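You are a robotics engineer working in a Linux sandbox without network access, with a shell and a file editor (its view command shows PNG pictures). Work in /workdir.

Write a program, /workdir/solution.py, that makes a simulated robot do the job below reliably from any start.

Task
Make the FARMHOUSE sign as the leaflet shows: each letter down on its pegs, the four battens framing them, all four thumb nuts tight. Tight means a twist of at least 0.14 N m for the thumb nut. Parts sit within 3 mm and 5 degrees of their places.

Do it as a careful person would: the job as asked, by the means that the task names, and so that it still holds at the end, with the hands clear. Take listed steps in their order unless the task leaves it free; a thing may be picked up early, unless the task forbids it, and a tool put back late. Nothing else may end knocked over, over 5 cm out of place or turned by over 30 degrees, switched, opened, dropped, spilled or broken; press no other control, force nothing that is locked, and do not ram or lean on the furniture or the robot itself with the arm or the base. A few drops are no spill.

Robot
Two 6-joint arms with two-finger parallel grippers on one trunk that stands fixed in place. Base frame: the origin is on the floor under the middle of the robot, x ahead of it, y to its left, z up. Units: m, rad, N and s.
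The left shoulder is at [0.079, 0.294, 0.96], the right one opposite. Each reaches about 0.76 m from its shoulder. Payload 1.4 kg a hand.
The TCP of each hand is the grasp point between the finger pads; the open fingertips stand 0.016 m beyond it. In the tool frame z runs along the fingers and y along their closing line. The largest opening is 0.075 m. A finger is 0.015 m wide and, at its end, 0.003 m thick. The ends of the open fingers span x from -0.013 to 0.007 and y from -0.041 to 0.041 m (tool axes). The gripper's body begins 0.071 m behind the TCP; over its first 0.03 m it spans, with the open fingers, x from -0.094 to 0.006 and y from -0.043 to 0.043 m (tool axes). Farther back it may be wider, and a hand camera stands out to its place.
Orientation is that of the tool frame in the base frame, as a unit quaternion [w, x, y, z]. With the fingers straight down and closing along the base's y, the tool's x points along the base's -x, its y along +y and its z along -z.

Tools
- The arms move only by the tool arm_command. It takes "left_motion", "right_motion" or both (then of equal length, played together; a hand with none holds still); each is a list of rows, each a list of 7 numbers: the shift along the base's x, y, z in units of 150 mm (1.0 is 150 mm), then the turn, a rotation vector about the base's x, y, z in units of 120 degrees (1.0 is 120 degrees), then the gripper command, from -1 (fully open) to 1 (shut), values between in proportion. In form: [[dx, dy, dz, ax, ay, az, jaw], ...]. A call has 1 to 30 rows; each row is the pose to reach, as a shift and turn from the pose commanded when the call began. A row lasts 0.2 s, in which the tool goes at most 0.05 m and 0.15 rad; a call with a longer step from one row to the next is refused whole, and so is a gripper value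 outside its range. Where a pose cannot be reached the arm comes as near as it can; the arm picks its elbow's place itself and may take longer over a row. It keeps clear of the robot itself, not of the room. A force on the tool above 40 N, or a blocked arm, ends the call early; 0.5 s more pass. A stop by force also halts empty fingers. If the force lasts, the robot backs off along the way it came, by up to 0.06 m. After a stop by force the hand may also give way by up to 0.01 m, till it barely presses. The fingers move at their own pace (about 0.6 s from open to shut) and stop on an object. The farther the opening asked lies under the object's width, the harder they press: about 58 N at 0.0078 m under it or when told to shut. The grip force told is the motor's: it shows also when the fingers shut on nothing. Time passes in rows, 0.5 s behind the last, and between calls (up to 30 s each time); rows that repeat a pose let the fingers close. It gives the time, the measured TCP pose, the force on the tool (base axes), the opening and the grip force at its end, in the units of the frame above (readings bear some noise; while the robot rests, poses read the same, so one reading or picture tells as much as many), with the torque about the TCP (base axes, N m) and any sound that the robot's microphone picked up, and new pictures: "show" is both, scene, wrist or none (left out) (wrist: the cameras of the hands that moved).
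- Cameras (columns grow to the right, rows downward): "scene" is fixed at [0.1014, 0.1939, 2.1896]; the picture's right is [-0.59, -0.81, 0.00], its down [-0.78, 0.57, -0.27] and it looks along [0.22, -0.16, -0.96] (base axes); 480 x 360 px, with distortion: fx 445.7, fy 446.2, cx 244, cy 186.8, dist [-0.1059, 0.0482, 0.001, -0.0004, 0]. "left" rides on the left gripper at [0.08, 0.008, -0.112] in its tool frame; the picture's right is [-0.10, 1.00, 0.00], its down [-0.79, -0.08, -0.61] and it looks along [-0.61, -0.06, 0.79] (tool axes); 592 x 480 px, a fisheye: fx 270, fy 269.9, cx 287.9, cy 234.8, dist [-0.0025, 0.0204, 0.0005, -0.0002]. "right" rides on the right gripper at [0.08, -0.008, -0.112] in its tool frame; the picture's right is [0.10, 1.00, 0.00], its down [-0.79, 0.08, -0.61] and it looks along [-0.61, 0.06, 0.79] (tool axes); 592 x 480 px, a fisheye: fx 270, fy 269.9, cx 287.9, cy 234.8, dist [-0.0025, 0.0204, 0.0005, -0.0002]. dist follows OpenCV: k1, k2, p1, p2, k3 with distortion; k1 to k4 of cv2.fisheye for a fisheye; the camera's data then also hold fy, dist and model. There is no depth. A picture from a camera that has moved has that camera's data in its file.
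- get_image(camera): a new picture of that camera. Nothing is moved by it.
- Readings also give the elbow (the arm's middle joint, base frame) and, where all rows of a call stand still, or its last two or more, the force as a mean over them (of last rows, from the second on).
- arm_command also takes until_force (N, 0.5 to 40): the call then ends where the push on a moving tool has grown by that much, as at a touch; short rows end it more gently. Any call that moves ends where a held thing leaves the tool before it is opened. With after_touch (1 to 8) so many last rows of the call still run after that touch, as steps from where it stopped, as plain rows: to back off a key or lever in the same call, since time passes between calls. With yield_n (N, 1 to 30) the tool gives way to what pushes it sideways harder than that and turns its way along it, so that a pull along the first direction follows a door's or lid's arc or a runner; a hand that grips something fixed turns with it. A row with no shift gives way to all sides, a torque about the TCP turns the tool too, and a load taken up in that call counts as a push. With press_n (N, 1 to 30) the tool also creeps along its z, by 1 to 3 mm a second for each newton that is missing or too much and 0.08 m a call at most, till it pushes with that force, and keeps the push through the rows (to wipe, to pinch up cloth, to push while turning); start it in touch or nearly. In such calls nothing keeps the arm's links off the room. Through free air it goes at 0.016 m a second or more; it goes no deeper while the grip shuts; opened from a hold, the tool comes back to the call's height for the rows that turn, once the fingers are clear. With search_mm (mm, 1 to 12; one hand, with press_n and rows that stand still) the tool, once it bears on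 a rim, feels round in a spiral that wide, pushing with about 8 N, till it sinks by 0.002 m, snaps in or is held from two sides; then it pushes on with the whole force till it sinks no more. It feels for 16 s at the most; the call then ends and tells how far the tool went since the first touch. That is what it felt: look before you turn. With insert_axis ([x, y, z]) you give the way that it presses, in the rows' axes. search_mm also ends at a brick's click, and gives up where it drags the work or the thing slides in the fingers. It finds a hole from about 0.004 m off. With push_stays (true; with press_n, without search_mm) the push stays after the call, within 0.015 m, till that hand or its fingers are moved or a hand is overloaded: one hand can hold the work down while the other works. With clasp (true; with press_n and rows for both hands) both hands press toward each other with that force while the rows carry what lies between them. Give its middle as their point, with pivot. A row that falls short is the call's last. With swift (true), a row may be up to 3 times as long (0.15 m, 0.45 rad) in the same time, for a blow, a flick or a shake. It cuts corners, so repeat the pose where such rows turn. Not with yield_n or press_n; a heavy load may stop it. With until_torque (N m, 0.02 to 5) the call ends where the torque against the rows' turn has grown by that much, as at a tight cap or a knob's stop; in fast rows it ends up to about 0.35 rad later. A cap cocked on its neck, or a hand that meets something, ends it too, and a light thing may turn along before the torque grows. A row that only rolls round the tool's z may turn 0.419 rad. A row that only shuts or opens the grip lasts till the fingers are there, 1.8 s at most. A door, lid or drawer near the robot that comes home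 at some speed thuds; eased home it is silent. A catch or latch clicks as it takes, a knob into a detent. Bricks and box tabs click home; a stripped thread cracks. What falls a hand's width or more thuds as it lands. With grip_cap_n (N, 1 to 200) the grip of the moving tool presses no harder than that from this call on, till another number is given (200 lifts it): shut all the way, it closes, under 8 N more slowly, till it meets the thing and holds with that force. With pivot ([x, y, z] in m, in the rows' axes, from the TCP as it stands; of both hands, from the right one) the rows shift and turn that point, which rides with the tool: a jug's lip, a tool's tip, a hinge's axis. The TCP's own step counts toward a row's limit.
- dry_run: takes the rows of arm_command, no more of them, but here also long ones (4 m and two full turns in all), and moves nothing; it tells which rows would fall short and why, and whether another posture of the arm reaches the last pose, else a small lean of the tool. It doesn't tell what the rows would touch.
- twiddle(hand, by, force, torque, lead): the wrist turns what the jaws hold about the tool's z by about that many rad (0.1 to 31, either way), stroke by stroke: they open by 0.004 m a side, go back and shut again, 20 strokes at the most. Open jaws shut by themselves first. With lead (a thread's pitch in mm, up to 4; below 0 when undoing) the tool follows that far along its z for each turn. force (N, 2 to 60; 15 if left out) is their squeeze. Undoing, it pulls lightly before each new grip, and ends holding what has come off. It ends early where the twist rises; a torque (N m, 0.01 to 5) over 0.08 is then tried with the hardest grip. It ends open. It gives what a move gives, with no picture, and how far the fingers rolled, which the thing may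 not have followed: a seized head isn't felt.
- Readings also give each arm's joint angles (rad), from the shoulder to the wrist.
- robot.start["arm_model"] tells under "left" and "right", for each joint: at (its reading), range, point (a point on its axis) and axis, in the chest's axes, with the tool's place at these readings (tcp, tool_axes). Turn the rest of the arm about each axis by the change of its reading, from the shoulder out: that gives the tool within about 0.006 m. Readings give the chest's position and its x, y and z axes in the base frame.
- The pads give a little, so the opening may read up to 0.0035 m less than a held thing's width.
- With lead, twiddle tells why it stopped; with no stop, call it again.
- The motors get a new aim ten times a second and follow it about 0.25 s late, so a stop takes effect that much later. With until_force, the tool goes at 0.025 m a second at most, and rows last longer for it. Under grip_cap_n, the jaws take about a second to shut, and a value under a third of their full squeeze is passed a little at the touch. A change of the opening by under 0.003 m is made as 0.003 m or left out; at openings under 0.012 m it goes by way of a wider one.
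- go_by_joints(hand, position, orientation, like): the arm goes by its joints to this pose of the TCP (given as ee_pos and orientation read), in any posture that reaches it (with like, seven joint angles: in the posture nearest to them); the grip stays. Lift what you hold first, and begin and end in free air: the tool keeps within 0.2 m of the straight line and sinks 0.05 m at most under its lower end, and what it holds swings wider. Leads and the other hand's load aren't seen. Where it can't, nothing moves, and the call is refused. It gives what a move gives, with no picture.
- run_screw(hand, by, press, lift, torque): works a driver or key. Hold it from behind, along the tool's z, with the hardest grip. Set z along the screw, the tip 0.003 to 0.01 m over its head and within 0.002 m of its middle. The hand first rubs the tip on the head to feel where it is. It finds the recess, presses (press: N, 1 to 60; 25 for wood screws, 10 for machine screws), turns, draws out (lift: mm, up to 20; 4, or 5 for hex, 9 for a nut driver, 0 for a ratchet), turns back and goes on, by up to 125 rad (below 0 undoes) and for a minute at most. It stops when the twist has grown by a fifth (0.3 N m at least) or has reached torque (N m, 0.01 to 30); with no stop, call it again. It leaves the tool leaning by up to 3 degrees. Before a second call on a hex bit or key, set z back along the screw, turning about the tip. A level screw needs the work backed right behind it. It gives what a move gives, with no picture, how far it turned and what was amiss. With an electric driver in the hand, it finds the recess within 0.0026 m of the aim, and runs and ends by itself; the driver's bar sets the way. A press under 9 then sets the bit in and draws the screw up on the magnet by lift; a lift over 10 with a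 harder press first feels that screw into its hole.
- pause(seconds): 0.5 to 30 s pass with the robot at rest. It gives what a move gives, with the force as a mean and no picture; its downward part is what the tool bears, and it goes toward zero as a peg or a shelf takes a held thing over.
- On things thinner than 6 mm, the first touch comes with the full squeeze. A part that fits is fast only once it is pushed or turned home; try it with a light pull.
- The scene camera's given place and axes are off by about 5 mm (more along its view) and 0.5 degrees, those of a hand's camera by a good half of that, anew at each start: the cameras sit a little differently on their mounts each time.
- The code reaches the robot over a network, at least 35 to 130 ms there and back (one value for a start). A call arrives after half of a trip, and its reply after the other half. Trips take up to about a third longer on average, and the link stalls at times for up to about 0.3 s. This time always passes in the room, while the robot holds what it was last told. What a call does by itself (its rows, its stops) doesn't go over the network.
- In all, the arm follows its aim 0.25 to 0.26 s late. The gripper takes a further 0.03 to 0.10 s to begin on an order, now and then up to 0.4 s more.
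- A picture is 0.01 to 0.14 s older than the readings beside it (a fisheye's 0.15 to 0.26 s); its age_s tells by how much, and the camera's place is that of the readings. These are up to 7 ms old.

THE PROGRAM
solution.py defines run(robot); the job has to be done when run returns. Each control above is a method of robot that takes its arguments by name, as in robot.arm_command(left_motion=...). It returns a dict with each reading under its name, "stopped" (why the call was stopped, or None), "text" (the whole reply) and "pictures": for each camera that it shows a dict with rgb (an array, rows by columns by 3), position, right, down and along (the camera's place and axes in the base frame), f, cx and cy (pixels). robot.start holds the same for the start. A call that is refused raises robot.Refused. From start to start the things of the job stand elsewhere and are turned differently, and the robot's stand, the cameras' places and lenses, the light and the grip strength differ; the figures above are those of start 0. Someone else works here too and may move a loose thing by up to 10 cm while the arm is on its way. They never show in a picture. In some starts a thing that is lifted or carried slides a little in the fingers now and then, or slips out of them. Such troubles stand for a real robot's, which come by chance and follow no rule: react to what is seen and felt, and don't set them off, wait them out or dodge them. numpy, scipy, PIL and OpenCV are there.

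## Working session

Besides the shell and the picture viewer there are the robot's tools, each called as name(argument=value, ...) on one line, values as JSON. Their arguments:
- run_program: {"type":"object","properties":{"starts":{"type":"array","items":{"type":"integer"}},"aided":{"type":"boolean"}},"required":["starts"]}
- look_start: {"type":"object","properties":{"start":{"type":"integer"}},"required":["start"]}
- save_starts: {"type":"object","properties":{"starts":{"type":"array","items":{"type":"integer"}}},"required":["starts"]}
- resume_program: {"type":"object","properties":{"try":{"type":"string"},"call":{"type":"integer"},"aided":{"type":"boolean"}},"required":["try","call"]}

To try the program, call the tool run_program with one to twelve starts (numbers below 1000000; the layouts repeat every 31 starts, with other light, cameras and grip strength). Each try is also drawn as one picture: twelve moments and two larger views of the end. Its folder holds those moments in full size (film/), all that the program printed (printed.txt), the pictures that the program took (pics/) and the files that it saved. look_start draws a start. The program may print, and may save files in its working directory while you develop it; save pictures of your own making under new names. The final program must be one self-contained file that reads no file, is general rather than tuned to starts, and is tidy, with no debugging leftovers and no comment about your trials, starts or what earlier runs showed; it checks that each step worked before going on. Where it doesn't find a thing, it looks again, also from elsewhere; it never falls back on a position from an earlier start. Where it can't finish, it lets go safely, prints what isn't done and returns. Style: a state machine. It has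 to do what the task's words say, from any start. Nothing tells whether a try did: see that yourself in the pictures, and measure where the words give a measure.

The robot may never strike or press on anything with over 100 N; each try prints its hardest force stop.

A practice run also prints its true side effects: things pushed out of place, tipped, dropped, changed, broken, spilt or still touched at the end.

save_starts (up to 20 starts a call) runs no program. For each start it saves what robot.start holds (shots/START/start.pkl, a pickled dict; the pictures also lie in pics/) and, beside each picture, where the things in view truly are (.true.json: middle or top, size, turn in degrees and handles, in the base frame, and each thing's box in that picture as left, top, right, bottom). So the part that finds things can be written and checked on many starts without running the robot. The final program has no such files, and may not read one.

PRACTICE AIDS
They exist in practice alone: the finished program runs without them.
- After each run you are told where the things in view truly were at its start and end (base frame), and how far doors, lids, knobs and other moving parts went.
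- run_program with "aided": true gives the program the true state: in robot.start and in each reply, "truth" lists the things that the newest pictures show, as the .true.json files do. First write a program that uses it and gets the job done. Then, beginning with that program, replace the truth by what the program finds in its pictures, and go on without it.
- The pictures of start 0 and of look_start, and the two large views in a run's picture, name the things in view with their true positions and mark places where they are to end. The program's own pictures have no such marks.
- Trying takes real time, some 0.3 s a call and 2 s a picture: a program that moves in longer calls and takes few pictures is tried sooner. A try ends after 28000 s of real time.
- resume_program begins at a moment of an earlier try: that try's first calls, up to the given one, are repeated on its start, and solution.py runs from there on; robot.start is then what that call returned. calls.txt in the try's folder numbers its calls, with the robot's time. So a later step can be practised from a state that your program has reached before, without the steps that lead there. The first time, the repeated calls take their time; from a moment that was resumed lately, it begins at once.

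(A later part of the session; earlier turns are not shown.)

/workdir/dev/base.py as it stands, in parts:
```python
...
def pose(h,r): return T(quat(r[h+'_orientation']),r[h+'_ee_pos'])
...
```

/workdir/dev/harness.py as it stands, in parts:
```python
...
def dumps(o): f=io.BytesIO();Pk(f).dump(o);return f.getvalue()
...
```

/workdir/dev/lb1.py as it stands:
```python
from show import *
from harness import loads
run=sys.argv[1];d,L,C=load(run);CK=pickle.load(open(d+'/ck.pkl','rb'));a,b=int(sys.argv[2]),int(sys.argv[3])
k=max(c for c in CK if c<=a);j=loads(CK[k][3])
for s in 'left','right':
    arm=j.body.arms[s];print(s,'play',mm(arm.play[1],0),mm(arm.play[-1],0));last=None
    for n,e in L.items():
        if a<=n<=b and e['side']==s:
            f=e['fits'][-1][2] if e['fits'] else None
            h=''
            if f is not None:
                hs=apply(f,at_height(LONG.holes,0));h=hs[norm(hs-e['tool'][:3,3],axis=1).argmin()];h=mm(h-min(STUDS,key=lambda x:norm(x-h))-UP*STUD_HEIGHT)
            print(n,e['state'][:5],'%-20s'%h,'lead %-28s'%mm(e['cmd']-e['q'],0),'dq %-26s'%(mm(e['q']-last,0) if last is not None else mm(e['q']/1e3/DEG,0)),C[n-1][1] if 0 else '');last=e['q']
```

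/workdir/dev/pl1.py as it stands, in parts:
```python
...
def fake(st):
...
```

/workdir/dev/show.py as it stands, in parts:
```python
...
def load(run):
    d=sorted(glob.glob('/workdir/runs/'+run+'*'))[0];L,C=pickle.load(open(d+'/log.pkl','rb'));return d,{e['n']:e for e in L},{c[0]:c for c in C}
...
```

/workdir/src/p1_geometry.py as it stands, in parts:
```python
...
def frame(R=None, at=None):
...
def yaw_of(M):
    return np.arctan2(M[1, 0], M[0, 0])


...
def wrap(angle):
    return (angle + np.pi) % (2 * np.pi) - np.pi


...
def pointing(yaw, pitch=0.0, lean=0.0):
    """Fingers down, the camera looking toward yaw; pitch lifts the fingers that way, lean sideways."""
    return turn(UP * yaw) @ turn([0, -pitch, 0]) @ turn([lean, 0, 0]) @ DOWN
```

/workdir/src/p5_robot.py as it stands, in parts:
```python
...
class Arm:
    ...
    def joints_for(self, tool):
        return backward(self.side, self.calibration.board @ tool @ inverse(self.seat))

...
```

```bash
cd /workdir; cat dev/pl1.py; cat dev/dv.py | head -40; grep -n "LONG\b\|SHORT\b\|class Batten" -A0 src/p2*.py; sed -n '/^class Batten/,/^class Nut/p' src/p2*.py
```

```text
from lay import *
def fake(st):
    B,T=layout(st);cal=Calibration();cal.state[:4]=[*B[:3,3],yaw_of(B)]
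    arms=[Arm(s,cal,{s+'_joint angles':[0,0,0,1.57,1.57,1.57,0],s+'_opening':.075,s+'_moment':[0,0,0]}) for s in SIDES]
    tb=Table()
    for t in T:
        n=t['name'];sh=LETTERS[n[4].upper()] if 'letter' in n else SHORT if 'short' in n else LONG if 'long' in n else NUT if 'nut' in n else None
        if sh is None: continue
        M=inverse(B)@flat(*t['centre'],t['yaw']*DEG)
        if t['tilt']>3 and sh is not NUT:
            q=apply(inverse(MAT_PLACE),M[:3,3])[:2];o=np.abs(q)-MAT.outline.max(0);d=np.zeros(3);d[o.argmax()]=np.sign(q[o.argmax()])
            M[:3,:3]=turn(np.cross(UP,d)*t['tilt']*DEG)@M[:3,:3]
        ps=[p for p in tb.parts if p.shape is sh and p.pose is None]
        if ps and not any(p.pose is not None and p.covers(sh,M) for p in tb.parts): ps[0].pose=M;ps[0].merit=100
    return tb,arms,Planner(tb,arms)
def desc(pl):
    return '%s%s:%s%.1f'%(pl.part.shape.name[0] if pl.part.shape.kind=='letter' else pl.part.shape.name[:2],'' if pl.place is not None else '*',''.join(a.side[0]+('p' if h.pressed else '') for a,h in pl.holds.items()),pl.cost)
if __name__=='__main__':
  for st in (map(int,sys.argv[1:]) if sys.argv[1:] else range(31)):
    tb,arms,P=fake(st);t0=time.time();o=[]
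    for k in range(30):
        ps=[p for p in tb.open_parts() if p.pose is not None and p.shape is not NUT]
        if not ps:
            un=[p for p in tb.open_parts() if p.shape is not NUT]
            if not un: break
            for p in un: p.place=tb.free_places(p.shape)[0];p.pose=p.place;o.append('?'+p.shape.name[:2])
            continue
        ps.sort(key=lambda p:abs(PLACES[p.shape][0][0,3])+(p.pose[1,3] if p.shape is LONG else 0));pl=None
        for p in ps:
            pl=P.direct(p,p.pose)
            if pl and pl.cost<2.5: break
        else:
            pls=[x for x in(P.plan(p) for p in ps) if x];pl=min(pls,key=lambda x:x.cost,default=None)
        if pl is None: o.append('STUCK'+str([p.shape.name for p in ps]));break
        o.append(desc(pl));pl.part.pose=pl.goal;pl.part.place=pl.place
    print(st,*o,'%.0fs'%(time.time()-t0),flush=True)
import glob,pickle,json,sys,time
for _f in sorted(glob.glob('/workdir/src/p[0-9]*.py')): exec(compile(open(_f).read(),_f,'exec'))
from base import save,gam,loadpic,truth,campose
np.set_printoptions(precision=4,suppress=True,linewidth=170)
def draw(view,items,s=2,crop=None,g=0.7):
    im=cv2.resize(gam(np.asarray(view.lens['rgb']),g),None,fx=s,fy=s,interpolation=cv2.INTER_CUBIC)
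    for pts,col in items:
        for u in view.pixels(pts):
            if abs(u).max()<2000: cv2.circle(im,tuple((((u+.5)*s-.5)*4).round().astype(int)),3,col,-1,cv2.LINE_AA,2)
    if crop is not None:
        u=view.pixels(np.asarray(crop[0],float));im=cv2.getRectSubPix(im,crop[1],(float(u[0]*s),float(u[1]*s)))
    return im
def tile(ims,n):
    ims=list(ims)+[ims[0]*0]*(-len(ims)%n);return np.vstack([np.hstack(ims[i:i+n]) for i in range(0,len(ims),n)])
193:class Batten(Shape):
--
241:SHORT = Batten("short batten", BOARD_WIDTH, True, [(0, 0, 90, BATTEN_WIDTH)])
242:LONG = Batten("long batten", BOARD_LENGTH, False, [(x, 0, 90, BATTEN_WIDTH) for x in (245, -245, 225, -225)])
class Batten(Shape):
    """A batten with a half lap and a hole at each end; the lap is its lower or its upper half."""

    def __init__(self, name, length, lap_below, grips):
        end, half, top = length / 2, BATTEN_WIDTH / 2, BATTEN_HEIGHT / 2
        holes = [(-end + half, 0), (end - half, 0)]
        super().__init__(name, name, [box(length, BATTEN_WIDTH)], BATTEN_HEIGHT, holes, grips, symmetric=True)
        self.lap_top = 0.0 if lap_below else top
        up, step = (1 if lap_below else -1), end - BATTEN_WIDTH
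        self.blocks = np.array([[(-step, -half, -top), (step, half, top)],
                                [(-end, -half, self.lap_top - top), (end, half, self.lap_top)]]) * MM
        profile = np.array([(-end, 0, -top), (end, 0, -top), (end, 0, 0), (step, 0, 0), (step, 0, top),
                            (-step, 0, top), (-step, 0, 0), (-end, 0, 0)])[::up] * [1, 1, up]
        across = np.array([0, 1.0, 0])
        normals = np.cross(across, unit(np.roll(profile, -1, 0) - profile))
        rows = []
        for a, b, normal, before in zip(profile, np.roll(profile, -1, 0), normals, np.roll(normals, 1, 0)):
            for start, stop, left, right in ((a - half * across, b - half * across, -across, normal),
                                             (b + half * across, a + half * across, across, normal),
                                             (a + half * across, a - half * across, before, normal)):
                line = edges_along([start, stop], ORANGE, 2.0 if norm(stop - start) < 30 else 3.0, 1.5, closed=False)
                rows.append(np.c_[line, np.tile(np.r_[left, right], (len(line), 1))])
        self.corners = np.vstack(rows)
        self.bores = np.vstack([hole_edges(x, y, self.lap_top, DIM) for x, y in holes])

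    def crossed(self, points, ways):
        """Which rays from points on the surface pass through the batten."""
        low, high = self.blocks[:, None, 0] + 0.3 * MM, self.blocks[:, None, 1] - 0.3 * MM
        a, b = (low - points) / (ways + 1e-12), (high - points) / (ways + 1e-12)
        return (np.maximum(np.minimum(a, b).max(2), 0) < np.maximum(a, b).min(2)).any(0)

    def edges(self, eye):
        """Outer edges where one face shows, and creases where a side shows below a top."""
        edges, left, right = self.corners[:, :7].copy(), self.corners[:, 7:10], self.corners[:, 10:]
        sight = unit(eye - edges[:, :3])
        on_left, on_right = (left * sight).sum(1), (right * sight).sum(1)
        outer = (on_left * on_right < 0) & ~self.crossed(edges[:, :3], -sight)
        crease = (np.minimum(on_left, on_right) > 0.15) & (np.maximum(left[:, 2], right[:, 2]) > 0.5)
        edges[np.where(crease, right[:, 2] > 0.5, on_right > 0), 3:6] *= -1
        edges[crease, 6] = DIM
        edges = np.vstack([edges[outer | crease], self.bores])
        return edges[~self.crossed(edges[:, :3], unit(eye - edges[:, :3]))]

    def close_edges(self, eye):
        edges = super().close_edges(eye)
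        return edges[np.abs(edges[:, 0] - eye[0]) < 0.25]


SHORT = Batten("short batten", BOARD_WIDTH, True, [(0, 0, 90, BATTEN_WIDTH)])
LONG = Batten("long batten", BOARD_LENGTH, False, [(x, 0, 90, BATTEN_WIDTH) for x in (245, -245, 225, -225)])


class Nut(Shape):
```

```bash
cd /workdir; ls shots | wc -l; ls shots/0 shots/0/pics; python3 -c "
import json;d=json.load(open('shots/5/pics/000_scene.true.json'));print(json.dumps(d)[:2500])"
```

```text
31
shots/0:
pics
start.pkl

shots/0/pics:
000_left.json
000_left.png
000_left.true.json
000_right.json
000_right.png
000_right.true.json
000_scene.json
000_scene.png
000_scene.true.json
{"time_s": 0.0, "things": [{"name": "short batten", "centre": [0.572, 0.448, 0.747], "size": [0.134, 0.02, 0.018], "yaw": -89.0, "tilt": 7, "foot_top_z": [0.73, 0.764], "box": [128, 127, 163, 142]}, {"name": "tin f letter", "centre": [0.352, 0.171, 0.747], "size": [0.043, 0.058, 0.016], "yaw": 71.0, "tilt": 15, "foot_top_z": [0.73, 0.764], "box": [184, 215, 197, 230]}, {"name": "tin a letter", "centre": [0.418, 0.437, 0.746], "size": [0.048, 0.058, 0.016], "yaw": -55.0, "tilt": 0, "foot_top_z": [0.738, 0.754], "box": [123, 165, 138, 184]}, {"name": "long batten", "centre": [0.674, 0.007, 0.747], "size": [0.6, 0.02, 0.018], "yaw": -90.0, "tilt": 0, "foot_top_z": [0.738, 0.756], "box": [191, 118, 358, 181]}, {"name": "tin r letter", "centre": [0.392, 0.349, 0.746], "size": [0.046, 0.058, 0.016], "yaw": -87.0, "tilt": 0, "foot_top_z": [0.738, 0.754]}, {"name": "tin h letter", "centre": [0.392, 0.1, 0.746], "size": [0.046, 0.058, 0.016], "yaw": -85.0, "tilt": 0, "foot_top_z": [0.738, 0.754], "box": [209, 205, 227, 225]}, {"name": "short batten", "centre": [0.38, -0.399, 0.747], "size": [0.134, 0.02, 0.018], "yaw": -154.0, "tilt": 0, "foot_top_z":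 [0.738, 0.756], "box": [355, 250, 369, 293]}, {"name": "tin o letter", "centre": [0.387, -0.319, 0.746], "size": [0.046, 0.058, 0.016], "yaw": -100.0, "tilt": 0, "foot_top_z": [0.738, 0.754], "box": [330, 251, 347, 270]}, {"name": "tin u letter", "centre": [0.526, -0.421, 0.744], "size": [0.046, 0.058, 0.016], "yaw": 108.0, "tilt": 12, "foot_top_z": [0.73, 0.759], "box": [373, 222, 389, 242]}, {"name": "long batten", "centre": [0.624, 0.027, 0.747], "size": [0.6, 0.02, 0.018], "yaw": -90.0, "tilt": 0, "foot_top_z": [0.738, 0.756], "box": [180, 128, 349, 192]}, {"name": "tin s letter", "centre": [0.392, -0.066, 0.746], "size": [0.046, 0.058, 0.016], "yaw": -86.0, "tilt": 0, "foot_top_z": [0.738, 0.754], "box": [258, 223, 274, 242]}, {"name": "tin e letter", "centre": [0.392, -0.232, 0.746], "size": [0.043, 0.058, 0.016], "yaw": -88.0, "tilt": 0, "foot_top_z": [0.738, 0.754], "box": [305, 239, 322, 261]}, {"name": "tin m letter", "centre": [0.392, 0.017, 0.746], "size": [0.05, 0.058, 0.016], "yaw": -92.0, "tilt": 0, "foot_top_z": [0.738, 0.754], "box": [232, 212, 252, 235]}, {"name": "thumb nut", "centre": [0.744, 0.373, 0.739], "size": [0.022, 0.022, 0.018], "yaw": -71.0, "tilt": 0, "foot_top_z": [0.73, 0.748], "box": [180, 96, 187, 103]}, {"name": "thumb nut", "centre": [0.775, -0.31, 0.739], "size": [0.022, 0.022, 0.
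```

```bash
cd /workdir/dev; cat lay.py; cat > lb3.py <<'E'
from pl1 import *
rows=[]
for st in range(31):
    tb,arms,P=fake(st);c=arms[0].calibration
    ls=sorted([p for p in tb.parts if p.shape is LONG and p.pose is not None],key=lambda p:p.pose[1,3])
    def el(x,y,z):
        o=[]
        for a in arms:
            best=max((a.joints_for(frame(pointing((90+90*a.outward*-1)*DEG,p*DEG),(x+a.outward*.245,y,z)))[2]/DEG,p) for p in(0,10,20,30))
            o.append('%.0f/%d'%best)
        return ' '.join(o)
    rows.append((c.state[0],'%2d board %.3f %.3f %.1f '%(st,c.state[0],c.state[1],c.state[3]/DEG+90)+' '.join(mm(p.pose[:3,3],0)+'%.0f'%(wrap(2*yaw_of(p.pose))/2/DEG) for p in ls)+' far place elbow '+el(0,.057,.019)+' hover '+el(0,.057,.055)))
for r in sorted(rows): print(r[1])
E
sed -i '1a from harness import mm' lb3.py; python3 lb3.py
```

```text
from dv import *
SP=pickle.load(open('/workdir/dev/startposes.pkl','rb'))
def layout(st):
    """board pose and parts in the base frame from the truth"""
    Bs=[]
    for h in SIDES:
        c=loadpic(f'/workdir/shots/{st}/pics/000_{h}.png');tool,g=SP[st,h]
        Bs.append(campose(c)@inverse(tool@nominal_mount(h)))
    T=truth(st);L=[t for t in T if t['name']=='long batten']
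    x=np.mean([B[0,3] for B in Bs]);y=np.mean([B[1,3] for B in Bs]);yaw=np.mean([yaw_of(B) for B in Bs])
    return flat(x,y,0.748,yaw),T
if __name__=='__main__':
    ims=[]
    for st in range(31):
        B,T=layout(st);s=520
        im=np.full((360,640,3),255,np.uint8)
        def px(P): P=np.asarray(P);return np.int32(np.c_[320-P[:,1]*s-20,360-(P[:,0]-0.13)*s])
        def poly(P,c,th=1): cv2.polylines(im,[px(P)],True,c,th)
        poly(apply(B@MAT_PLACE,at_height(MAT.outline,0)),(0,160,0));poly(apply(B,at_height(BOARD.outline,0)),(90,60,20))
        for t in T:
            M=flat(*t['centre'],t['yaw']*DEG);n=t['name']
            if 'letter' in n: sh=LETTERS[n[4].upper()];c=(0,0,200)
            elif 'short' in n: sh=SHORT;c=(220,100,0)
            elif 'long' in n: sh=LONG;c=(220,100,0)
            elif 'nut' in n: sh=NUT;c=(0,0,0)
            else: continue
            poly(apply(M,at_height(sh.outline,0)),c if t['tilt']<3 else (255,0,255),1 if t['tilt']<3 else 2)
        for sd in SIDES:
            o=SHOULDER[sd]+[0.06,0,0];a=np.linspace(-np.pi/2,np.pi/2,60)
            cv2.polylines(im,[px(o+0.49*np.c_[np.cos(a),np.sin(a),0*a])],False,(170,170,170),1)
        cv2.putText(im,str(st),(5,20),0,0.7,(0,0,0),2);ims.append(im)
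    save('lay0',tile(ims[:12],3));save('lay1',tile(ims[12:24],3));save('lay2',tile(ims[24:],3))
22 board 0.353 -0.045 2.4 (-17,122,-1)-2 (5,171,-1)-2 far place elbow 26/0 20/10 hover 24/0 18/10
10 board 0.361 -0.110 0.5 (14,113,-1)-1 (34,163,-1)-1 far place elbow 16/0 21/30 hover 14/0 19/30
11 board 0.404 -0.039 -1.3 (-19,120,-1)1 (-0,170,-1)1 far place elbow 4/0 9/0 hover 2/0 7/0
 0 board 0.406 -0.092 -2.7 (-24,117,-1)3 (-7,168,-1)3 far place elbow -2/0 10/20 hover -4/0 8/20
26 board 0.410 -0.131 1.9 (-4,114,-1)-2 (17,163,-1)-2 far place elbow 1/0 5/30 hover -2/0 3/30
14 board 0.411 -0.044 0.5 (-20,113,-1)-0 (-68,161,-1)1 far place elbow 5/0 4/10 hover 3/0 2/10
19 board 0.412 -0.092 -0.6 (-20,111,-1)1 (-1,162,-1)1 far place elbow -1/0 6/20 hover -3/0 3/20
 4 board 0.413 -0.088 -2.6 (-20,110,-1)3 (-2,161,-1)3 far place elbow -4/0 8/20 hover -6/0 6/20
 2 board 0.415 -0.088 0.1 (-15,109,-1)-0 (-49,160,-1)-3 far place elbow 0/0 4/20 hover -2/0 2/20
18 board 0.417 -0.038 -2.4 (-20,106,-1)2 (-2,157,-1)2 far place elbow -2/0 7/0 hover -4/0 5/0
21 board 0.420 -0.040 0.6 (-16,105,-1)-1 (5,154,-1)-1 far place elbow 2/0 1/10 hover 0/0 -1/10
28 board 0.423 -0.135 -0.4 (-13,101,-1)0 (7,151,-1)0 far place elbow -9/0 2/30 hover -11/0 0/30
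 7 board 0.424 -0.035 -1.0 (-13,100,-1)1 (6,151,-1)1 far place elbow -2/0 3/0 hover -4/0 0/0
15 board 0.424 -0.033 2.4 (-6,100,-1)-2 (16,149,-1)-2 far place elbow 4/0 -3/10 hover 2/0 -6/10
30 board 0.432 0.018 -0.2 (-9,92,-1)0 (11,142,-1)0 far place elbow -3/0 -2/0 hover -5/0 -4/0
13 board 0.457 -0.177 -1.9 (11,168,-1)2 (-35,212,-9)1 far place elbow -35/0 -9/30 hover -38/0 -11/30
25 board 0.457 0.004 -3.3 (-29,115,-1)3 (13,181,-1)-2 far place elbow -19/0 -5/0 hover -22/0 -7/0
20 board 0.461 -0.096 -0.5 (-24,113,-1)0 (-5,163,-1)0 far place elbow -20/0 -12/20 hover -22/0 -15/20
24 board 0.463 -0.041 -0.8 (-20,110,-1)1 (-0,161,-1)1 far place elbow -17/0 -13/0 hover -20/0 -15/0
 1 board 0.465 -0.130 -1.2 (-9,109,-1)1 (10,160,-1)1 far place elbow -28/0 -13/30 hover -31/0 -15/30
 3 board 0.466 -0.028 1.1 (-68,159,-1)-1 (91,216,-9)-2 far place elbow -14/0 -18/0 hover -16/0 -20/0
12 board 0.467 -0.093 1.8 (-17,108,-1)-2 (5,157,-1)-2 far place elbow -17/0 -19/30 hover -19/0 -21/30
27 board 0.468 -0.090 -1.1 (-19,106,-1)1 (-0,156,-1)1 far place elbow -24/0 -14/20 hover -27/0 -17/20
29 board 0.469 -0.028 -1.1 (-7,105,-1)1 (12,155,-1)1 far place elbow -20/0 -15/0 hover -23/0 -17/0
 6 board 0.470 -0.087 1.1 (-12,104,-1)-1 (9,154,-1)-1 far place elbow -19/0 -19/20 hover -22/0 -22/20
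17 board 0.470 -0.035 -3.7 (-19,103,-1)4 (-2,154,-1)4 far place elbow -28/0 -10/0 hover -30/0 -12/0
 8 board 0.470 -0.144 -0.3 (-21,103,-1)0 (-2,154,-1)0 far place elbow -31/0 -16/30 hover -34/0 -19/30
16 board 0.484 -0.092 -1.2 (-21,90,-1)1 (-2,140,-1)1 far place elbow -33/0 -22/20 hover -36/0 -25/20
 9 board 0.507 -0.034 -0.1 (9,167,-1)0 (92,211,-9)-1 far place elbow -38/0 -37/0 hover -42/0 -40/0
 5 board 0.513 0.009 -1.3 (-20,111,-1)1 (-2,161,-1)1 far place elbow -46/0 -37/0 hover -51/0 -40/0
23 board 0.517 0.010 -2.1 (-20,101,-1)3 (-80,118,-1)3 far place elbow -55/0 -37/0 hover -61/0 -40/0
```

```bash
cd /workdir/dev; python3 lb1.py 030_start76 435 515; python3 lb1.py 030_start89 396 490
```

```text
left play (5,25,10,20,19,13) (5,31,20,17,20,16)
438 appro (-60.1,91.8,-27.5)   lead (0,21,11,-19,16,-15)         dq (-4,56,-25,-37,-12,-84)    
441 appro (-60.1,92.2,-27.5)   lead (-5,33,4,-13,16,-18)         dq (-5,16,19,-51,7,-7)        
446 carry (-60.9,89.4,-5.9)    lead (3,-43,-19,17,-14,-15)       dq (8,3,-12,21,-15,-6)        
450 align (-0.3,-1.4,23.5)     lead (-6,-37,9,-20,-15,9)         dq (-158,-253,338,21,-13,145) 
453 align (-0.8,-1.7,3.7)      lead (4,23,11,-21,-15,-18)        dq (7,44,16,-51,0,-3)         
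456 align (-1.6,-1.6,3.2)      lead (5,30,-30,25,-15,-19)        dq (1,1,-2,5,0,0)             
459 align (-1.4,-0.6,3.9)      lead (5,28,-21,20,-12,-15)        dq (0,6,-12,13,-3,-4)         
465 align (-1.4,2.2,0.7)       lead (-0,32,-22,44,-25,-15)       dq (0,29,-33,19,2,-1)         
468 align (-1.8,1.1,0.9)       lead (-0,-38,8,39,-23,-15)        dq (0,-8,9,-4,-2,0)           
471 align (-1.7,0.9,0.7)       lead (1,-44,-23,38,-23,-15)       dq (-1,0,0,0,0,0)             
474 align (-1.6,0.8,1.0)       lead (1,-47,-22,37,-23,-15)       dq (0,0,-2,2,0,0)             
477 align (-1.6,0.9,1.4)       lead (1,-44,-24,36,-23,-15)       dq (0,-2,0,2,0,0)             
480 align (-1.3,0.8,1.4)       lead (1,-46,-23,37,-23,-15)       dq (0,0,0,0,0,0)              
483 align (-1.7,0.9,2.2)       lead (3,-45,-22,35,-23,-15)       dq (-2,0,-2,2,0,0)            
489 align (-1.4,-0.6,1.5)      lead (4,-55,14,-6,-30,-18)        dq (5,-14,30,-34,-4,1)        
495 align (-1.3,-1.0,1.5)      lead (10,-52,13,-16,-33,-20)      dq (0,-12,19,-17,-1,0)        
498 align (-1.7,0.2,2.8)       lead (-5,19,-22,21,-33,18)        dq (-7,12,-16,17,0,2)         
501 align (-1.6,0.3,2.8)       lead (-8,27,-29,28,-33,20)        dq (0,0,0,-1,0,0)             
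504 align (-1.6,0.3,2.6)       lead (-10,27,-27,31,-33,22)       dq (0,0,-1,3,0,0)             
511 check (0.0,-0.2,-18.9)     lead (1,-33,-23,20,-3,-3)         dq (11,-32,-21,49,-14,-5)     
right play (5,23,15,21,19,14) (5,32,18,26,18,14)
439 appro (-59.0,104.0,-28.5)  lead (9,22,14,-23,-19,-16)        dq (11,63,-38,-31,6,80)       
442 appro (-59.0,104.1,-28.0)  lead (10,27,22,-31,16,-15)        dq (9,16,19,-52,10,-14)       
447 carry (-59.5,101.7,-4.5)   lead (6,-44,-18,18,-14,-11)       dq (4,-7,-6,26,-12,-5)        
451 align (1.3,-0.8,24.9)      lead (-6,-38,16,-25,24,13)        dq (-109,-374,574,-65,24,86)  
454 align (0.9,-1.4,2.9)       lead (7,21,14,-31,18,-16)         dq (6,44,24,-57,6,-2)         
457 align (0.1,-0.1,3.0)       lead (6,21,-18,21,18,-16)         dq (1,5,-10,12,0,0)           
460 align (0.1,-0.5,4.4)       lead (-6,-35,-13,13,20,19)        dq (-7,-2,-7,11,-2,0)         
466 align (0.4,-0.4,-9.0)      lead (-2,34,17,-0,6,5)            dq (2,25,17,-48,3,-4)         
469 align (0.1,-0.6,-9.2)      lead (-2,34,15,-0,6,3)            dq (0,0,2,0,0,2)              
472 align (0.1,-0.9,-9.3)      lead (-2,34,15,-0,6,3)            dq (0,0,0,0,0,0)              
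475 align (0.3,-0.8,-8.8)      lead (-2,34,15,-0,6,3)            dq (0,0,0,0,0,0)              
478 align (0.2,-0.7,-9.0)      lead (-2,34,15,-0,6,3)            dq (0,0,0,0,0,0)              
481 align (-0.0,-0.7,-9.3)     lead (0,34,15,-2,6,3)             dq (-2,0,0,2,0,0)             
484 align (0.1,-0.7,-9.1)      lead (0,34,17,-2,6,3)             dq (0,0,-2,0,0,0)             
490 align (0.1,-0.9,-9.5)      lead (0,34,15,-2,6,1)             dq (0,0,2,0,0,2)              
496 align (0.1,-0.5,-9.4)      lead (0,34,15,-2,6,-1)            dq (0,0,0,0,0,2)              
499 align (0.4,-0.5,-9.1)      lead (0,34,15,-2,6,1)             dq (0,0,0,0,0,-2)             
502 align (0.4,-0.4,-8.9)      lead (0,34,15,-2,6,1)             dq (0,0,0,0,0,0)              
505 align (0.5,-0.6,-9.3)      lead (0,34,15,-2,6,1)             dq (0,0,0,0,0,0)              
512 check (-0.0,0.1,-18.9)     lead (3,-36,-14,20,-1,-1)         dq (6,-34,-56,98,-14,-4)      
left play (6,24,11,20,18,15) (4,30,20,19,19,14)
399 appro (10.7,101.1,-30.0)   lead (2,27,-2,-9,-16,-11)         dq (-10,64,-38,-45,-29,-79)   
402 appro (10.5,100.8,-29.8)   lead (8,33,-24,-16,-24,-16)       dq (0,45,-32,-20,-3,-10)      
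409 carry (9.2,97.4,-6.2)      lead (-3,-42,-29,20,16,3)         dq (-5,2,-35,60,7,14)         
413 align (1.2,-2.7,22.0)      lead (-6,-42,12,-18,-17,12)       dq (-7,-306,447,43,-39,21)    
416 align (-0.4,-1.5,2.6)      lead (9,22,9,-19,-16,-11)         dq (7,46,9,-40,-1,-11)        
419 align (-1.2,-1.3,1.0)      lead (7,19,-17,18,-16,-16)        dq (3,12,-18,16,0,0)          
422 align (-1.1,-1.1,3.4)      lead (7,16,-18,11,-16,-14)        dq (0,3,-17,23,0,-2)          
425 align (-1.4,-1.2,1.8)      lead (7,25,-26,25,-14,-14)        dq (0,7,-5,1,-2,0)            
428 align (-2.1,-1.5,3.0)      lead (-5,26,-25,25,-14,14)        dq (-6,4,-9,11,0,6)           
431 align (-3.5,-1.5,4.4)      lead (-7,31,-33,30,-10,16)        dq (0,2,-2,3,-4,1)            
437 align (-0.8,-2.1,3.9)      lead (-5,-46,26,-34,21,17)        dq (-4,-46,73,-75,11,4)       
440 align (-0.6,-0.2,2.0)      lead (5,24,-21,22,21,-17)         dq (9,18,-22,14,0,-4)         
443 align (-1.2,0.5,4.1)       lead (8,24,-22,20,18,-17)         dq (0,0,-9,13,3,-3)           
454 align (-1.5,-2.6,8.5)      lead (1,-34,-25,17,-19,15)        dq (-4,-21,18,-2,-7,7)        
457 align (1.1,-1.6,5.5)       lead (1,32,-21,-20,-11,16)        dq (0,12,-6,-9,-8,0)          
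460 align (1.1,-0.1,3.4)       lead (7,31,-5,-15,-9,-16)         dq (4,5,0,-7,-2,-5)           
463 align (-1.7,-1.3,1.8)      lead (5,-38,10,-16,-11,-14)       dq (5,-5,11,-3,2,-6)          
466 align (-1.8,-1.6,5.1)      lead (-6,-38,-15,9,-11,20)        dq (-7,-2,-12,21,0,2)         
472 align (-1.6,-3.7,4.4)      lead (-4,-39,17,17,25,14)         dq (-2,-5,10,-4,1,5)          
475 align (-0.1,0.3,3.5)       lead (-5,22,-16,12,23,18)         dq (-1,30,-42,23,2,-1)        
478 align (1.0,0.2,3.7)        lead (-3,25,-15,14,21,17)         dq (-2,5,-12,10,2,1)          
481 align (1.0,0.2,3.8)        lead (6,23,-11,9,23,-17)          dq (7,7,-16,16,-2,-3)         
484 align (-0.8,0.5,4.0)       lead (5,25,-17,15,23,-17)         dq (3,5,-9,10,0,-2)           
right play (6,24,14,15,16,12) (5,32,20,17,16,14)
400 appro (10.4,99.9,-28.2)    lead (-8,22,12,-16,16,13)         dq (-3,62,-36,-40,10,92)      
403 appro (10.2,99.5,-28.3)    lead (9,28,-20,-19,-18,-16)       dq (5,28,-9,-28,-12,-12)      
410 carry (9.9,96.5,-5.4)      lead (7,-51,-9,5,17,13)           dq (3,15,-54,70,8,5)          
414 align (1.7,-0.9,25.2)      lead (7,-44,20,8,-14,-15)         dq (14,-281,400,80,-15,-14)   
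417 align (1.1,-3.3,3.7)       lead (9,29,8,-24,-14,-13)         dq (0,37,31,-58,0,-5)         
420 align (0.3,-1.7,1.7)       lead (7,25,-20,11,-14,-15)        dq (2,17,-26,21,0,0)          
423 align (-0.1,-2.4,3.5)      lead (7,31,-28,17,-14,-11)        dq (0,0,-8,12,0,-4)           
426 align (-0.2,-1.7,1.4)      lead (-6,29,-27,19,-14,11)        dq (-7,11,-13,9,0,6)          
429 align (-0.1,-1.9,1.6)      lead (-8,27,-26,21,-14,14)        dq (0,5,-12,12,0,0)           
432 align (0.5,-2.0,2.4)       lead (-10,28,-33,25,-12,15)       dq (0,4,-7,11,-2,1)           
438 align (0.8,-1.6,4.5)       lead (5,-45,17,-18,3,16)          dq (5,-53,79,-80,5,0)         
441 align (0.8,0.3,2.7)        lead (9,23,-19,16,3,-18)          dq (0,19,-19,10,0,-1)         
444 align (-0.3,-0.0,2.2)      lead (9,23,-25,19,-1,-17)         dq (2,0,0,2,4,-4)             
455 align (0.2,-2.0,1.6)       lead (6,-48,-22,19,23,13)         dq (0,-10,8,1,-6,5)           
458 align (2.0,-1.3,4.6)       lead (-6,-46,-24,20,30,14)        dq (-7,-2,-7,9,-7,0)          
461 align (2.0,-0.1,4.1)       lead (9,26,-5,-9,31,-17)          dq (7,7,2,-14,-1,-3)          
464 align (-1.1,-2.3,0.4)      lead (7,-41,11,-13,28,-14)        dq (5,-3,12,-10,3,-7)         
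467 align (-1.0,-2.3,3.6)      lead (-8,-37,-25,15,26,16)        dq (-7,-4,-10,19,2,3)         
473 align (-0.5,-3.3,4.1)      lead (-6,-48,-18,8,16,11)         dq (-1,2,-4,9,-2,4)           
476 align (0.7,-0.9,1.3)       lead (-6,27,-31,22,14,14)         dq (-4,23,-22,10,2,2)         
479 align (1.9,-1.7,1.3)       lead (-4,28,-32,27,14,14)         dq (-2,3,-7,9,0,0)            
482 align (1.8,-1.1,1.6)       lead (7,23,-23,25,12,-17)         dq (7,11,-21,19,2,-2)         
485 align (0.2,0.4,2.1)        lead (5,22,-22,28,12,-17)         dq (4,10,-18,12,0,-2)         
```

```bash
cd /workdir; awk -v a=435 -v b=515 '/^[a-z_]+ [0-9]+ t/{n=$2} n>=a&&n<=b' runs/030_start76/trace.txt | grep -v "^  see" | cut -c1-150 | head -120
```

```text
approach 435 t542 rt1156 long batten  cost1.0 at(-55,153,-1) yaw1 tilt0 left w20 o36 p10 l6 right w20 o36 p10 l-6
    fit long batten 1.00/155 (-5.1,2.6,1.5) tilt1.1
    fit long batten 0.94/138 (-4.0,1.4,0.5) tilt2.2
    fit long batten 1.00/133 (-0.5,0.2,-0.1) tilt0.7
    fit long batten 0.97/133 (0.6,0.2,0.5) tilt1.1
grip 443 t552 rt1174 
carry 445 t555 rt1187 
    fit long batten 0.94/65 (-0.8,0.4,0.4) tilt7.4
    fit long batten 0.97/72 (-0.4,0.4,-0.6) tilt6.3
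align 449 t560 rt1201 
    fit long batten 0.89/63 (-0.2,-1.1,42.5) tilt1.5
    fit long batten 0.96/73 (1.3,-0.6,43.9) tilt1.0
    fit long batten 0.97/68 (-0.8,-1.6,22.7) tilt0.9
    fit long batten 0.90/66 (0.9,-1.2,21.9) tilt1.1
    fit long batten 0.99/69 (-1.6,-1.4,22.2) tilt1.1
    fit long batten 0.99/75 (0.1,0.1,22.0) tilt0.8
    fit long batten 0.96/67 (-1.3,-0.5,22.9) tilt0.9
    fit long batten 0.96/72 (0.1,-0.3,23.4) tilt0.8
insert 460 t566 rt1230 
    move 461 (-0.8,0.2,-0.7) F[2.1, 0.0, 10.0] (-1.0,0.7,-8.4) F[2.0, -0.7, 3.9]
retry 463 t576 rt1267 
align 464 t577 rt1273 
    fit long batten 0.97/68 (-1.4,2.2,19.7) tilt0.4
    fit long batten 0.97/68 (0.4,-0.2,10.0) tilt1.2
    fit long batten 0.96/68 (-1.9,1.1,19.9) tilt0.8
    fit long batten 0.92/58 (-0.1,-0.8,9.8) tilt1.6
    fit long batten 0.96/68 (-1.8,0.9,19.7) tilt0.8
    fit long batten 0.90/57 (-0.1,-1.3,9.7) tilt2.8
    fit long batten 0.96/68 (-1.7,0.8,20.0) tilt0.9
    fit long batten 0.94/61 (0.2,-1.2,10.2) tilt2.5
    fit long batten 0.99/70 (-1.7,0.9,20.4) tilt0.8
    fit long batten 0.92/58 (0.0,-0.9,10.0) tilt1.9
    fit long batten 0.94/66 (-1.4,0.7,20.4) tilt1.1
    fit long batten 0.89/55 (-0.2,-1.0,9.7) tilt2.4
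    fit long batten 0.99/69 (-1.9,0.8,21.2) tilt1.2
    fit long batten 0.90/57 (-0.1,-0.9,9.9) tilt2.0
insert 484 t587 rt1357 
    move 485 (-0.6,0.4,-0.4) F[-1.6, 0.5, 7.7]
retry 487 t597 rt1404 
align 488 t598 rt1412 
    fit long batten 0.99/71 (-1.5,-0.5,20.5) tilt0.8
    fit long batten 0.89/56 (-0.1,-1.3,9.5) tilt2.8
insert 490 t598 rt1418 
    move 491 (0.3,0.1,-0.1) F[-2.4, 0.6, 7.1]
retry 493 t608 rt1463 
align 494 t609 rt1471 
    fit long batten 0.99/71 (-1.4,-0.8,20.5) tilt1.3
    fit long batten 0.94/51 (-0.1,-0.5,9.6) tilt1.2
    fit long batten 0.94/67 (-1.9,0.3,21.8) tilt1.2
    fit long batten 0.95/53 (0.3,-0.4,10.0) tilt1.3
    fit long batten 0.94/67 (-1.8,0.3,21.8) tilt1.1
    fit long batten 0.95/53 (0.2,-0.4,10.1) tilt1.2
    fit long batten 0.94/66 (-1.7,0.3,21.6) tilt1.0
    fit long batten 0.94/51 (0.3,-0.4,9.7) tilt1.6
insert 505 t614 rt1511 
    move 506 (0.1,0.8,-8.4) F[1.8, 0.7, 5.8]
seat 506 t616 rt1521 
    move 507 (-0.4,0.2,1.8) F[1.3, -1.4, 9.7] (-1.4,0.9,1.9) F[-6.6, -2.9, 6.0]
release 507 t618 rt1532 
check 510 t622 rt1542 
    fit long batten 1.00/110 (0.0,-0.2,0.1) tilt0.0
    fit long batten 1.00/113 (0.0,0.1,0.1) tilt0.0
choose 512 t622 rt1546 
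choose_nut 512 t622 rt1546 
inspect 512 t622 rt1546 
    ways a66 (359,71,-1) c0.73 0.00 -0.14@0 -0.24@220 -0.17@180 -0.03
    ways a66 (359,71,-1) c0.81 0.00 -0.22@80 -0.33@260 -0.23@240 -0.17
```

```bash
cd /workdir/dev; python3 lb1.py 030_start67 479 560; grep -n "HOLE\|def hole_edges" -A1 ../src/p2*.py | head -40
```

```text
left play (6,22,17,16,16,14) (6,34,18,21,15,15)
482 appro (16.9,99.5,-30.8)    lead (-9,19,20,-20,11,-9)         dq (-7,62,-33,-57,-7,-85)     
485 appro (10.5,99.8,-31.6)    lead (8,32,-27,-14,-21,-18)       dq (9,47,-40,-6,-14,-6)       
492 carry (10.8,100.9,-12.0)   lead (-3,-51,-14,8,3,6)           dq (-2,-46,80,-57,12,10)      
496 align (-0.4,1.0,26.8)      lead (9,23,-18,19,-16,-12)        dq (17,-31,-180,639,-49,-9)   
499 align (-0.8,-0.7,3.8)      lead (-8,26,17,-22,-11,17)        dq (-5,14,69,-84,-5,2)        
502 align (0.8,-0.8,3.2)       lead (-8,22,-9,6,-9,17)           dq (-2,10,-20,19,-2,2)        
505 align (0.4,0.1,3.8)        lead (8,22,-12,13,-9,-16)         dq (7,9,-17,12,0,-5)          
508 align (-0.8,-0.7,3.7)      lead (5,-46,27,6,-9,-17)          dq (4,-2,-7,7,0,0)            
511 align (-0.7,-1.0,3.3)      lead (-6,30,-26,19,-7,16)         dq (-7,7,-4,4,-2,3)           
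514 align (0.2,-0.7,2.7)       lead (-4,29,-24,19,-7,16)         dq (-2,7,-12,9,0,0)           
520 align (0.9,-0.3,-10.2)     lead (-2,45,19,5,-9,5)            dq (2,16,21,-39,0,-5)         
523 align (0.6,0.0,-9.3)       lead (-2,47,19,7,-9,-0)           dq (0,-2,0,-2,0,5)            
526 align (0.6,-0.1,-9.6)      lead (-2,47,19,7,-9,-0)           dq (0,0,0,0,0,0)              
529 align (0.7,0.1,-9.2)       lead (-2,47,19,5,-9,5)            dq (0,0,0,2,0,-5)             
532 align (0.9,-0.1,-9.4)      lead (-2,47,19,5,-9,5)            dq (0,0,0,0,0,0)              
535 align (-5.1,-0.4,-11.0)    lead (-2,47,19,5,-9,5)            dq (0,0,0,0,0,0)              
538 align (0.1,-0.0,-8.8)      lead (-2,47,19,5,-9,3)            dq (0,0,0,0,0,2)              
544 align (0.3,0.1,-8.7)       lead (-2,47,17,5,-9,3)            dq (0,0,2,0,0,0)              
547 align (0.7,-0.1,-9.2)      lead (-2,47,17,5,-9,3)            dq (0,0,0,0,0,0)              
550 align (0.8,-0.0,-9.7)      lead (-2,47,17,5,-9,3)            dq (0,0,0,0,0,0)              
553 align (0.9,-0.3,-10.0)     lead (-2,47,17,5,-9,5)            dq (0,0,0,0,0,-2)             
556 align (0.9,-0.2,-9.9)      lead (-2,47,17,5,-9,5)            dq (0,0,0,0,0,0)              
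559 align (-5.0,-0.4,-10.9)    lead (-2,47,17,5,-9,5)            dq (0,0,0,0,0,0)              
right play (5,26,11,17,16,11) (6,31,23,16,16,13)
483 appro (10.3,99.0,-29.4)    lead (-4,18,25,-28,15,11)         dq (2,71,-49,-45,30,87)       
486 appro (8.0,100.9,-32.8)    lead (9,29,-18,-18,-21,-11)       dq (12,33,-16,-25,-7,-14)     
493 carry (10.4,100.5,-9.7)    lead (3,-48,-17,9,-15,-0)         dq (0,-54,112,-89,26,-7)      
497 align (-0.4,-2.4,21.1)     lead (7,22,-15,11,13,-16)         dq (21,-26,-169,613,30,-31)   
500 align (-1.3,-2.5,-1.1)     lead (-8,19,18,-29,15,11)         dq (-5,42,6,-32,-2,4)         
503 align (1.3,-2.8,0.0)       lead (-7,32,-37,24,15,11)         dq (-4,26,-54,41,0,3)         
506 align (0.8,-1.3,1.0)       lead (6,39,-42,28,15,-15)         dq (7,28,-61,36,0,-2)         
509 align (-0.5,-1.5,0.0)      lead (4,29,-19,15,13,-16)         dq (2,28,-52,32,2,0)          
512 align (-0.2,-2.2,0.0)      lead (-7,-53,16,-11,13,15)        dq (-7,-26,49,-27,0,2)        
515 align (0.6,-1.9,0.7)       lead (-9,17,-0,12,13,15)          dq (0,24,-46,28,0,2)          
521 align (0.7,-4.0,-0.1)      lead (7,-70,29,-34,-23,-10)       dq (7,-78,159,-101,-7,-5)     
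524 align (0.4,-0.1,-0.3)      lead (7,14,2,5,-19,-17)           dq (2,75,-145,82,-4,3)        
527 align (0.4,-0.2,-0.3)      lead (9,-44,-1,30,-19,-18)        dq (0,-16,25,-10,0,-2)        
530 align (1.1,-3.4,0.3)       lead (10,-46,5,32,-18,-17)        dq (1,-9,16,1,-1,-3)          
533 align (0.8,-3.3,1.7)       lead (8,16,4,17,-12,-17)          dq (2,25,-49,30,-6,-2)        
536 align (0.6,-3.2,1.7)       lead (10,-59,38,-23,-12,-19)      dq (0,-12,17,-16,0,0)         
539 align (0.7,-2.8,1.8)       lead (-9,25,-8,15,-12,15)         dq (-7,15,-28,18,0,4)         
545 align (0.8,-2.1,-0.0)      lead (-12,-83,53,-39,34,22)       dq (0,-3,12,-12,2,1)          
548 align (0.5,-2.3,-0.4)      lead (-10,-52,24,20,32,22)        dq (-2,-5,9,1,2,0)            
551 align (0.8,-2.3,0.1)       lead (-10,-55,26,26,32,20)        dq (0,0,2,0,0,2)              
554 align (0.9,-3.7,-0.2)      lead (-10,-49,19,31,29,20)        dq (0,-6,12,-3,3,0)           
557 align (0.7,-3.6,0.1)       lead (-10,-64,42,-23,29,20)       dq (0,2,-7,-2,0,0)            
560 align (0.8,-3.5,0.4)       lead (-10,-63,36,-26,29,20)       dq (0,0,2,-2,0,0)             
43:def hole_edges(x, y, z, channel):
44:    return edges_along(at_height(arc(x, y, HOLE / 2, 360, 0, 10)[:-1], z), channel, 2.0)
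45-
--
91:HOLE = 6.0
92-LETTER_PITCH, LETTER_HEIGHT = 60.0, 16.0
--
125:LETTER_HOLES = {
126-    "F": [(-15, -21), (13.5, 22.5)], "A": [(-15, -21), (0, 21)], "R": [(11, -21), (-16.5, 21.5)],
--
146:        super().__init__(name, "letter", OUTLINES[name], LETTER_HEIGHT, LETTER_HOLES[name], LETTER_GRIPS[name],
147-                         symmetric=name in "HOS")
--
150:        self.bores = np.vstack([hole_edges(x, y, top, TIN) for x, y in LETTER_HOLES[name]])
151-        self.size = len(self.face) + len(self.bores)
```

```bash
cd /workdir; awk -v a=463 -v b=540 '/^[a-z_]+ [0-9]+ t/{n=$2} n>=a&&n<=b' runs/030_start74/trace.txt | grep -v "^  see" | cut -c1-150 | head -90; cat dev/rec.py
```

```text
approach 463 t568 rt1233 long batten  cost2.1 at(15,154,-1) yaw0 tilt0 left w20 o36 p29 l12 right w20 o36 p10 l-12
    fit long batten 0.90/133 (0.7,4.5,0.5) tilt0.6
    fit long batten 0.99/158 (-5.2,1.3,0.0) tilt0.9
    fit long batten 0.98/145 (-3.8,0.2,0.1) tilt0.7
    fit long batten 0.94/137 (-3.2,-0.1,-0.3) tilt0.9
grip 472 t580 rt1260 
carry 474 t583 rt1272 
    fit long batten 1.00/81 (-0.1,0.4,-2.3) tilt11.1
    fit long batten 0.97/71 (0.2,0.5,1.1) tilt13.1
align 478 t587 rt1282 
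    fit long batten 0.81/67 (0.4,-2.6,43.6) tilt2.5
    fit long batten 0.86/63 (1.0,-1.6,44.4) tilt0.6
    fit long batten 0.99/81 (0.4,0.2,23.5) tilt2.0
    fit long batten 0.93/68 (0.5,-0.2,23.0) tilt0.6
insert 483 t591 rt1297 
    move 484 (0.2,0.5,-10.2) F[1.1, -1.1, 4.4] (0.6,-0.9,-10.1) F[-0.9, -0.2, 5.4]
seat 484 t593 rt1305 
    move 485 (-0.5,0.6,8.7) F[7.0, 0.5, 4.9] (-0.2,0.1,3.8) F[3.6, -1.4, 0.2]
    move 486 (0.9,-0.7,-1.7) F[2.1, -0.9, -4.3]
    move 488 (-0.0,-0.2,7.1) F[-5.4, 0.2, 11.4]
    move 489 (-0.5,0.5,-0.0) F[2.6, -0.7, -3.2]
    move 491 (-0.4,-0.7,6.8) F[-1.3, 0.5, 11.3]
retry 491 t610 rt1387 
align 492 t613 rt1394 
    fit long batten 0.88/71 (-0.1,-2.1,24.5) tilt1.4
    fit long batten 0.92/68 (0.3,-1.5,23.5) tilt0.4
    fit long batten 0.96/78 (-0.4,-1.0,23.0) tilt1.8
    fit long batten 0.90/66 (0.1,-1.3,23.5) tilt0.3
    fit long batten 0.97/78 (-0.4,0.4,21.9) tilt1.6
    fit long batten 0.94/68 (0.1,-0.6,22.9) tilt0.2
    fit long batten 0.98/79 (-2.2,0.0,22.4) tilt1.7
    fit long batten 1.00/72 (-1.9,0.8,22.1) tilt0.2
insert 503 t618 rt1419 
    move 504 (-0.1,-0.8,-2.1) F[-3.0, -0.6, 7.9] (0.7,0.1,-1.6) F[-1.3, -0.1, 9.0]
retry 506 t627 rt1455 
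align 507 t629 rt1461 
    fit long batten 0.99/79 (-0.7,0.1,25.7) tilt0.9
    fit long batten 1.00/72 (-0.4,-0.1,26.0) tilt0.3
    fit long batten 0.93/74 (-0.3,-1.8,23.8) tilt1.5
    fit long batten 0.97/69 (0.1,-1.9,23.4) tilt0.4
insert 512 t631 rt1471 
    move 513 (1.7,-1.1,-1.1) F[-2.6, 0.5, 7.6] (0.8,0.6,-0.7) F[2.3, -0.2, 8.6]
retry 515 t640 rt1511 
align 516 t642 rt1517 
    fit long batten 0.99/79 (-0.6,-3.3,22.5) tilt0.9
    fit long batten 0.99/70 (0.0,-3.3,23.0) tilt0.4
    fit long batten 0.94/75 (-0.4,-3.1,22.3) tilt1.4
    fit long batten 1.00/72 (-0.2,-1.6,21.7) tilt0.2
    fit long batten 0.99/80 (0.0,-0.8,21.7) tilt1.6
    fit long batten 1.00/72 (0.5,0.3,21.3) tilt0.6
    fit long batten 0.96/78 (0.3,-0.8,22.1) tilt2.1
    fit long batten 0.99/70 (0.5,0.1,21.6) tilt0.6
insert 527 t647 rt1540 
    move 528 (0.8,-1.1,-2.8) F[1.0, -0.1, 9.7] (-0.7,-0.4,-9.1) F[0.7, 0.1, 5.4]
retry 530 t656 rt1580 
align 531 t658 rt1589 
    fit long batten 0.93/76 (-0.3,-3.2,18.8) tilt1.4
    fit long batten 0.98/53 (0.2,-0.7,9.7) tilt0.7
    fit long batten 0.88/71 (-1.3,-2.3,21.1) tilt2.5
    fit long batten 0.97/69 (-0.0,-0.6,9.8) tilt1.0
    fit long batten 0.93/75 (-0.5,-1.7,20.7) tilt2.8
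    fit long batten 0.96/64 (-0.3,-0.5,9.8) tilt1.1
    fit long batten 0.99/80 (-0.5,0.5,21.4) tilt2.3
    fit long batten 0.98/62 (-0.3,-0.6,9.6) tilt1.3
import pickle,numpy as np
class Rec:
    """wraps the robot and keeps the replies"""
    def __init__(s,robot): s._r=robot;s.start=robot.start;s.Refused=robot.Refused;s.calls=[];s.n=0
    def __getattr__(s,name):
        f=getattr(s._r,name)
        def g(**k):
            s.n+=1;r=f(**k);s.last=r if 'left_joint angles' in r and 't' in r else s.last
            s.calls.append((s.n,name,k,{a:b for a,b in r.items() if a!='pictures'}))
            for c in r.get('pictures',{}).values(): c['call']=s.n
            return r
        return g
```

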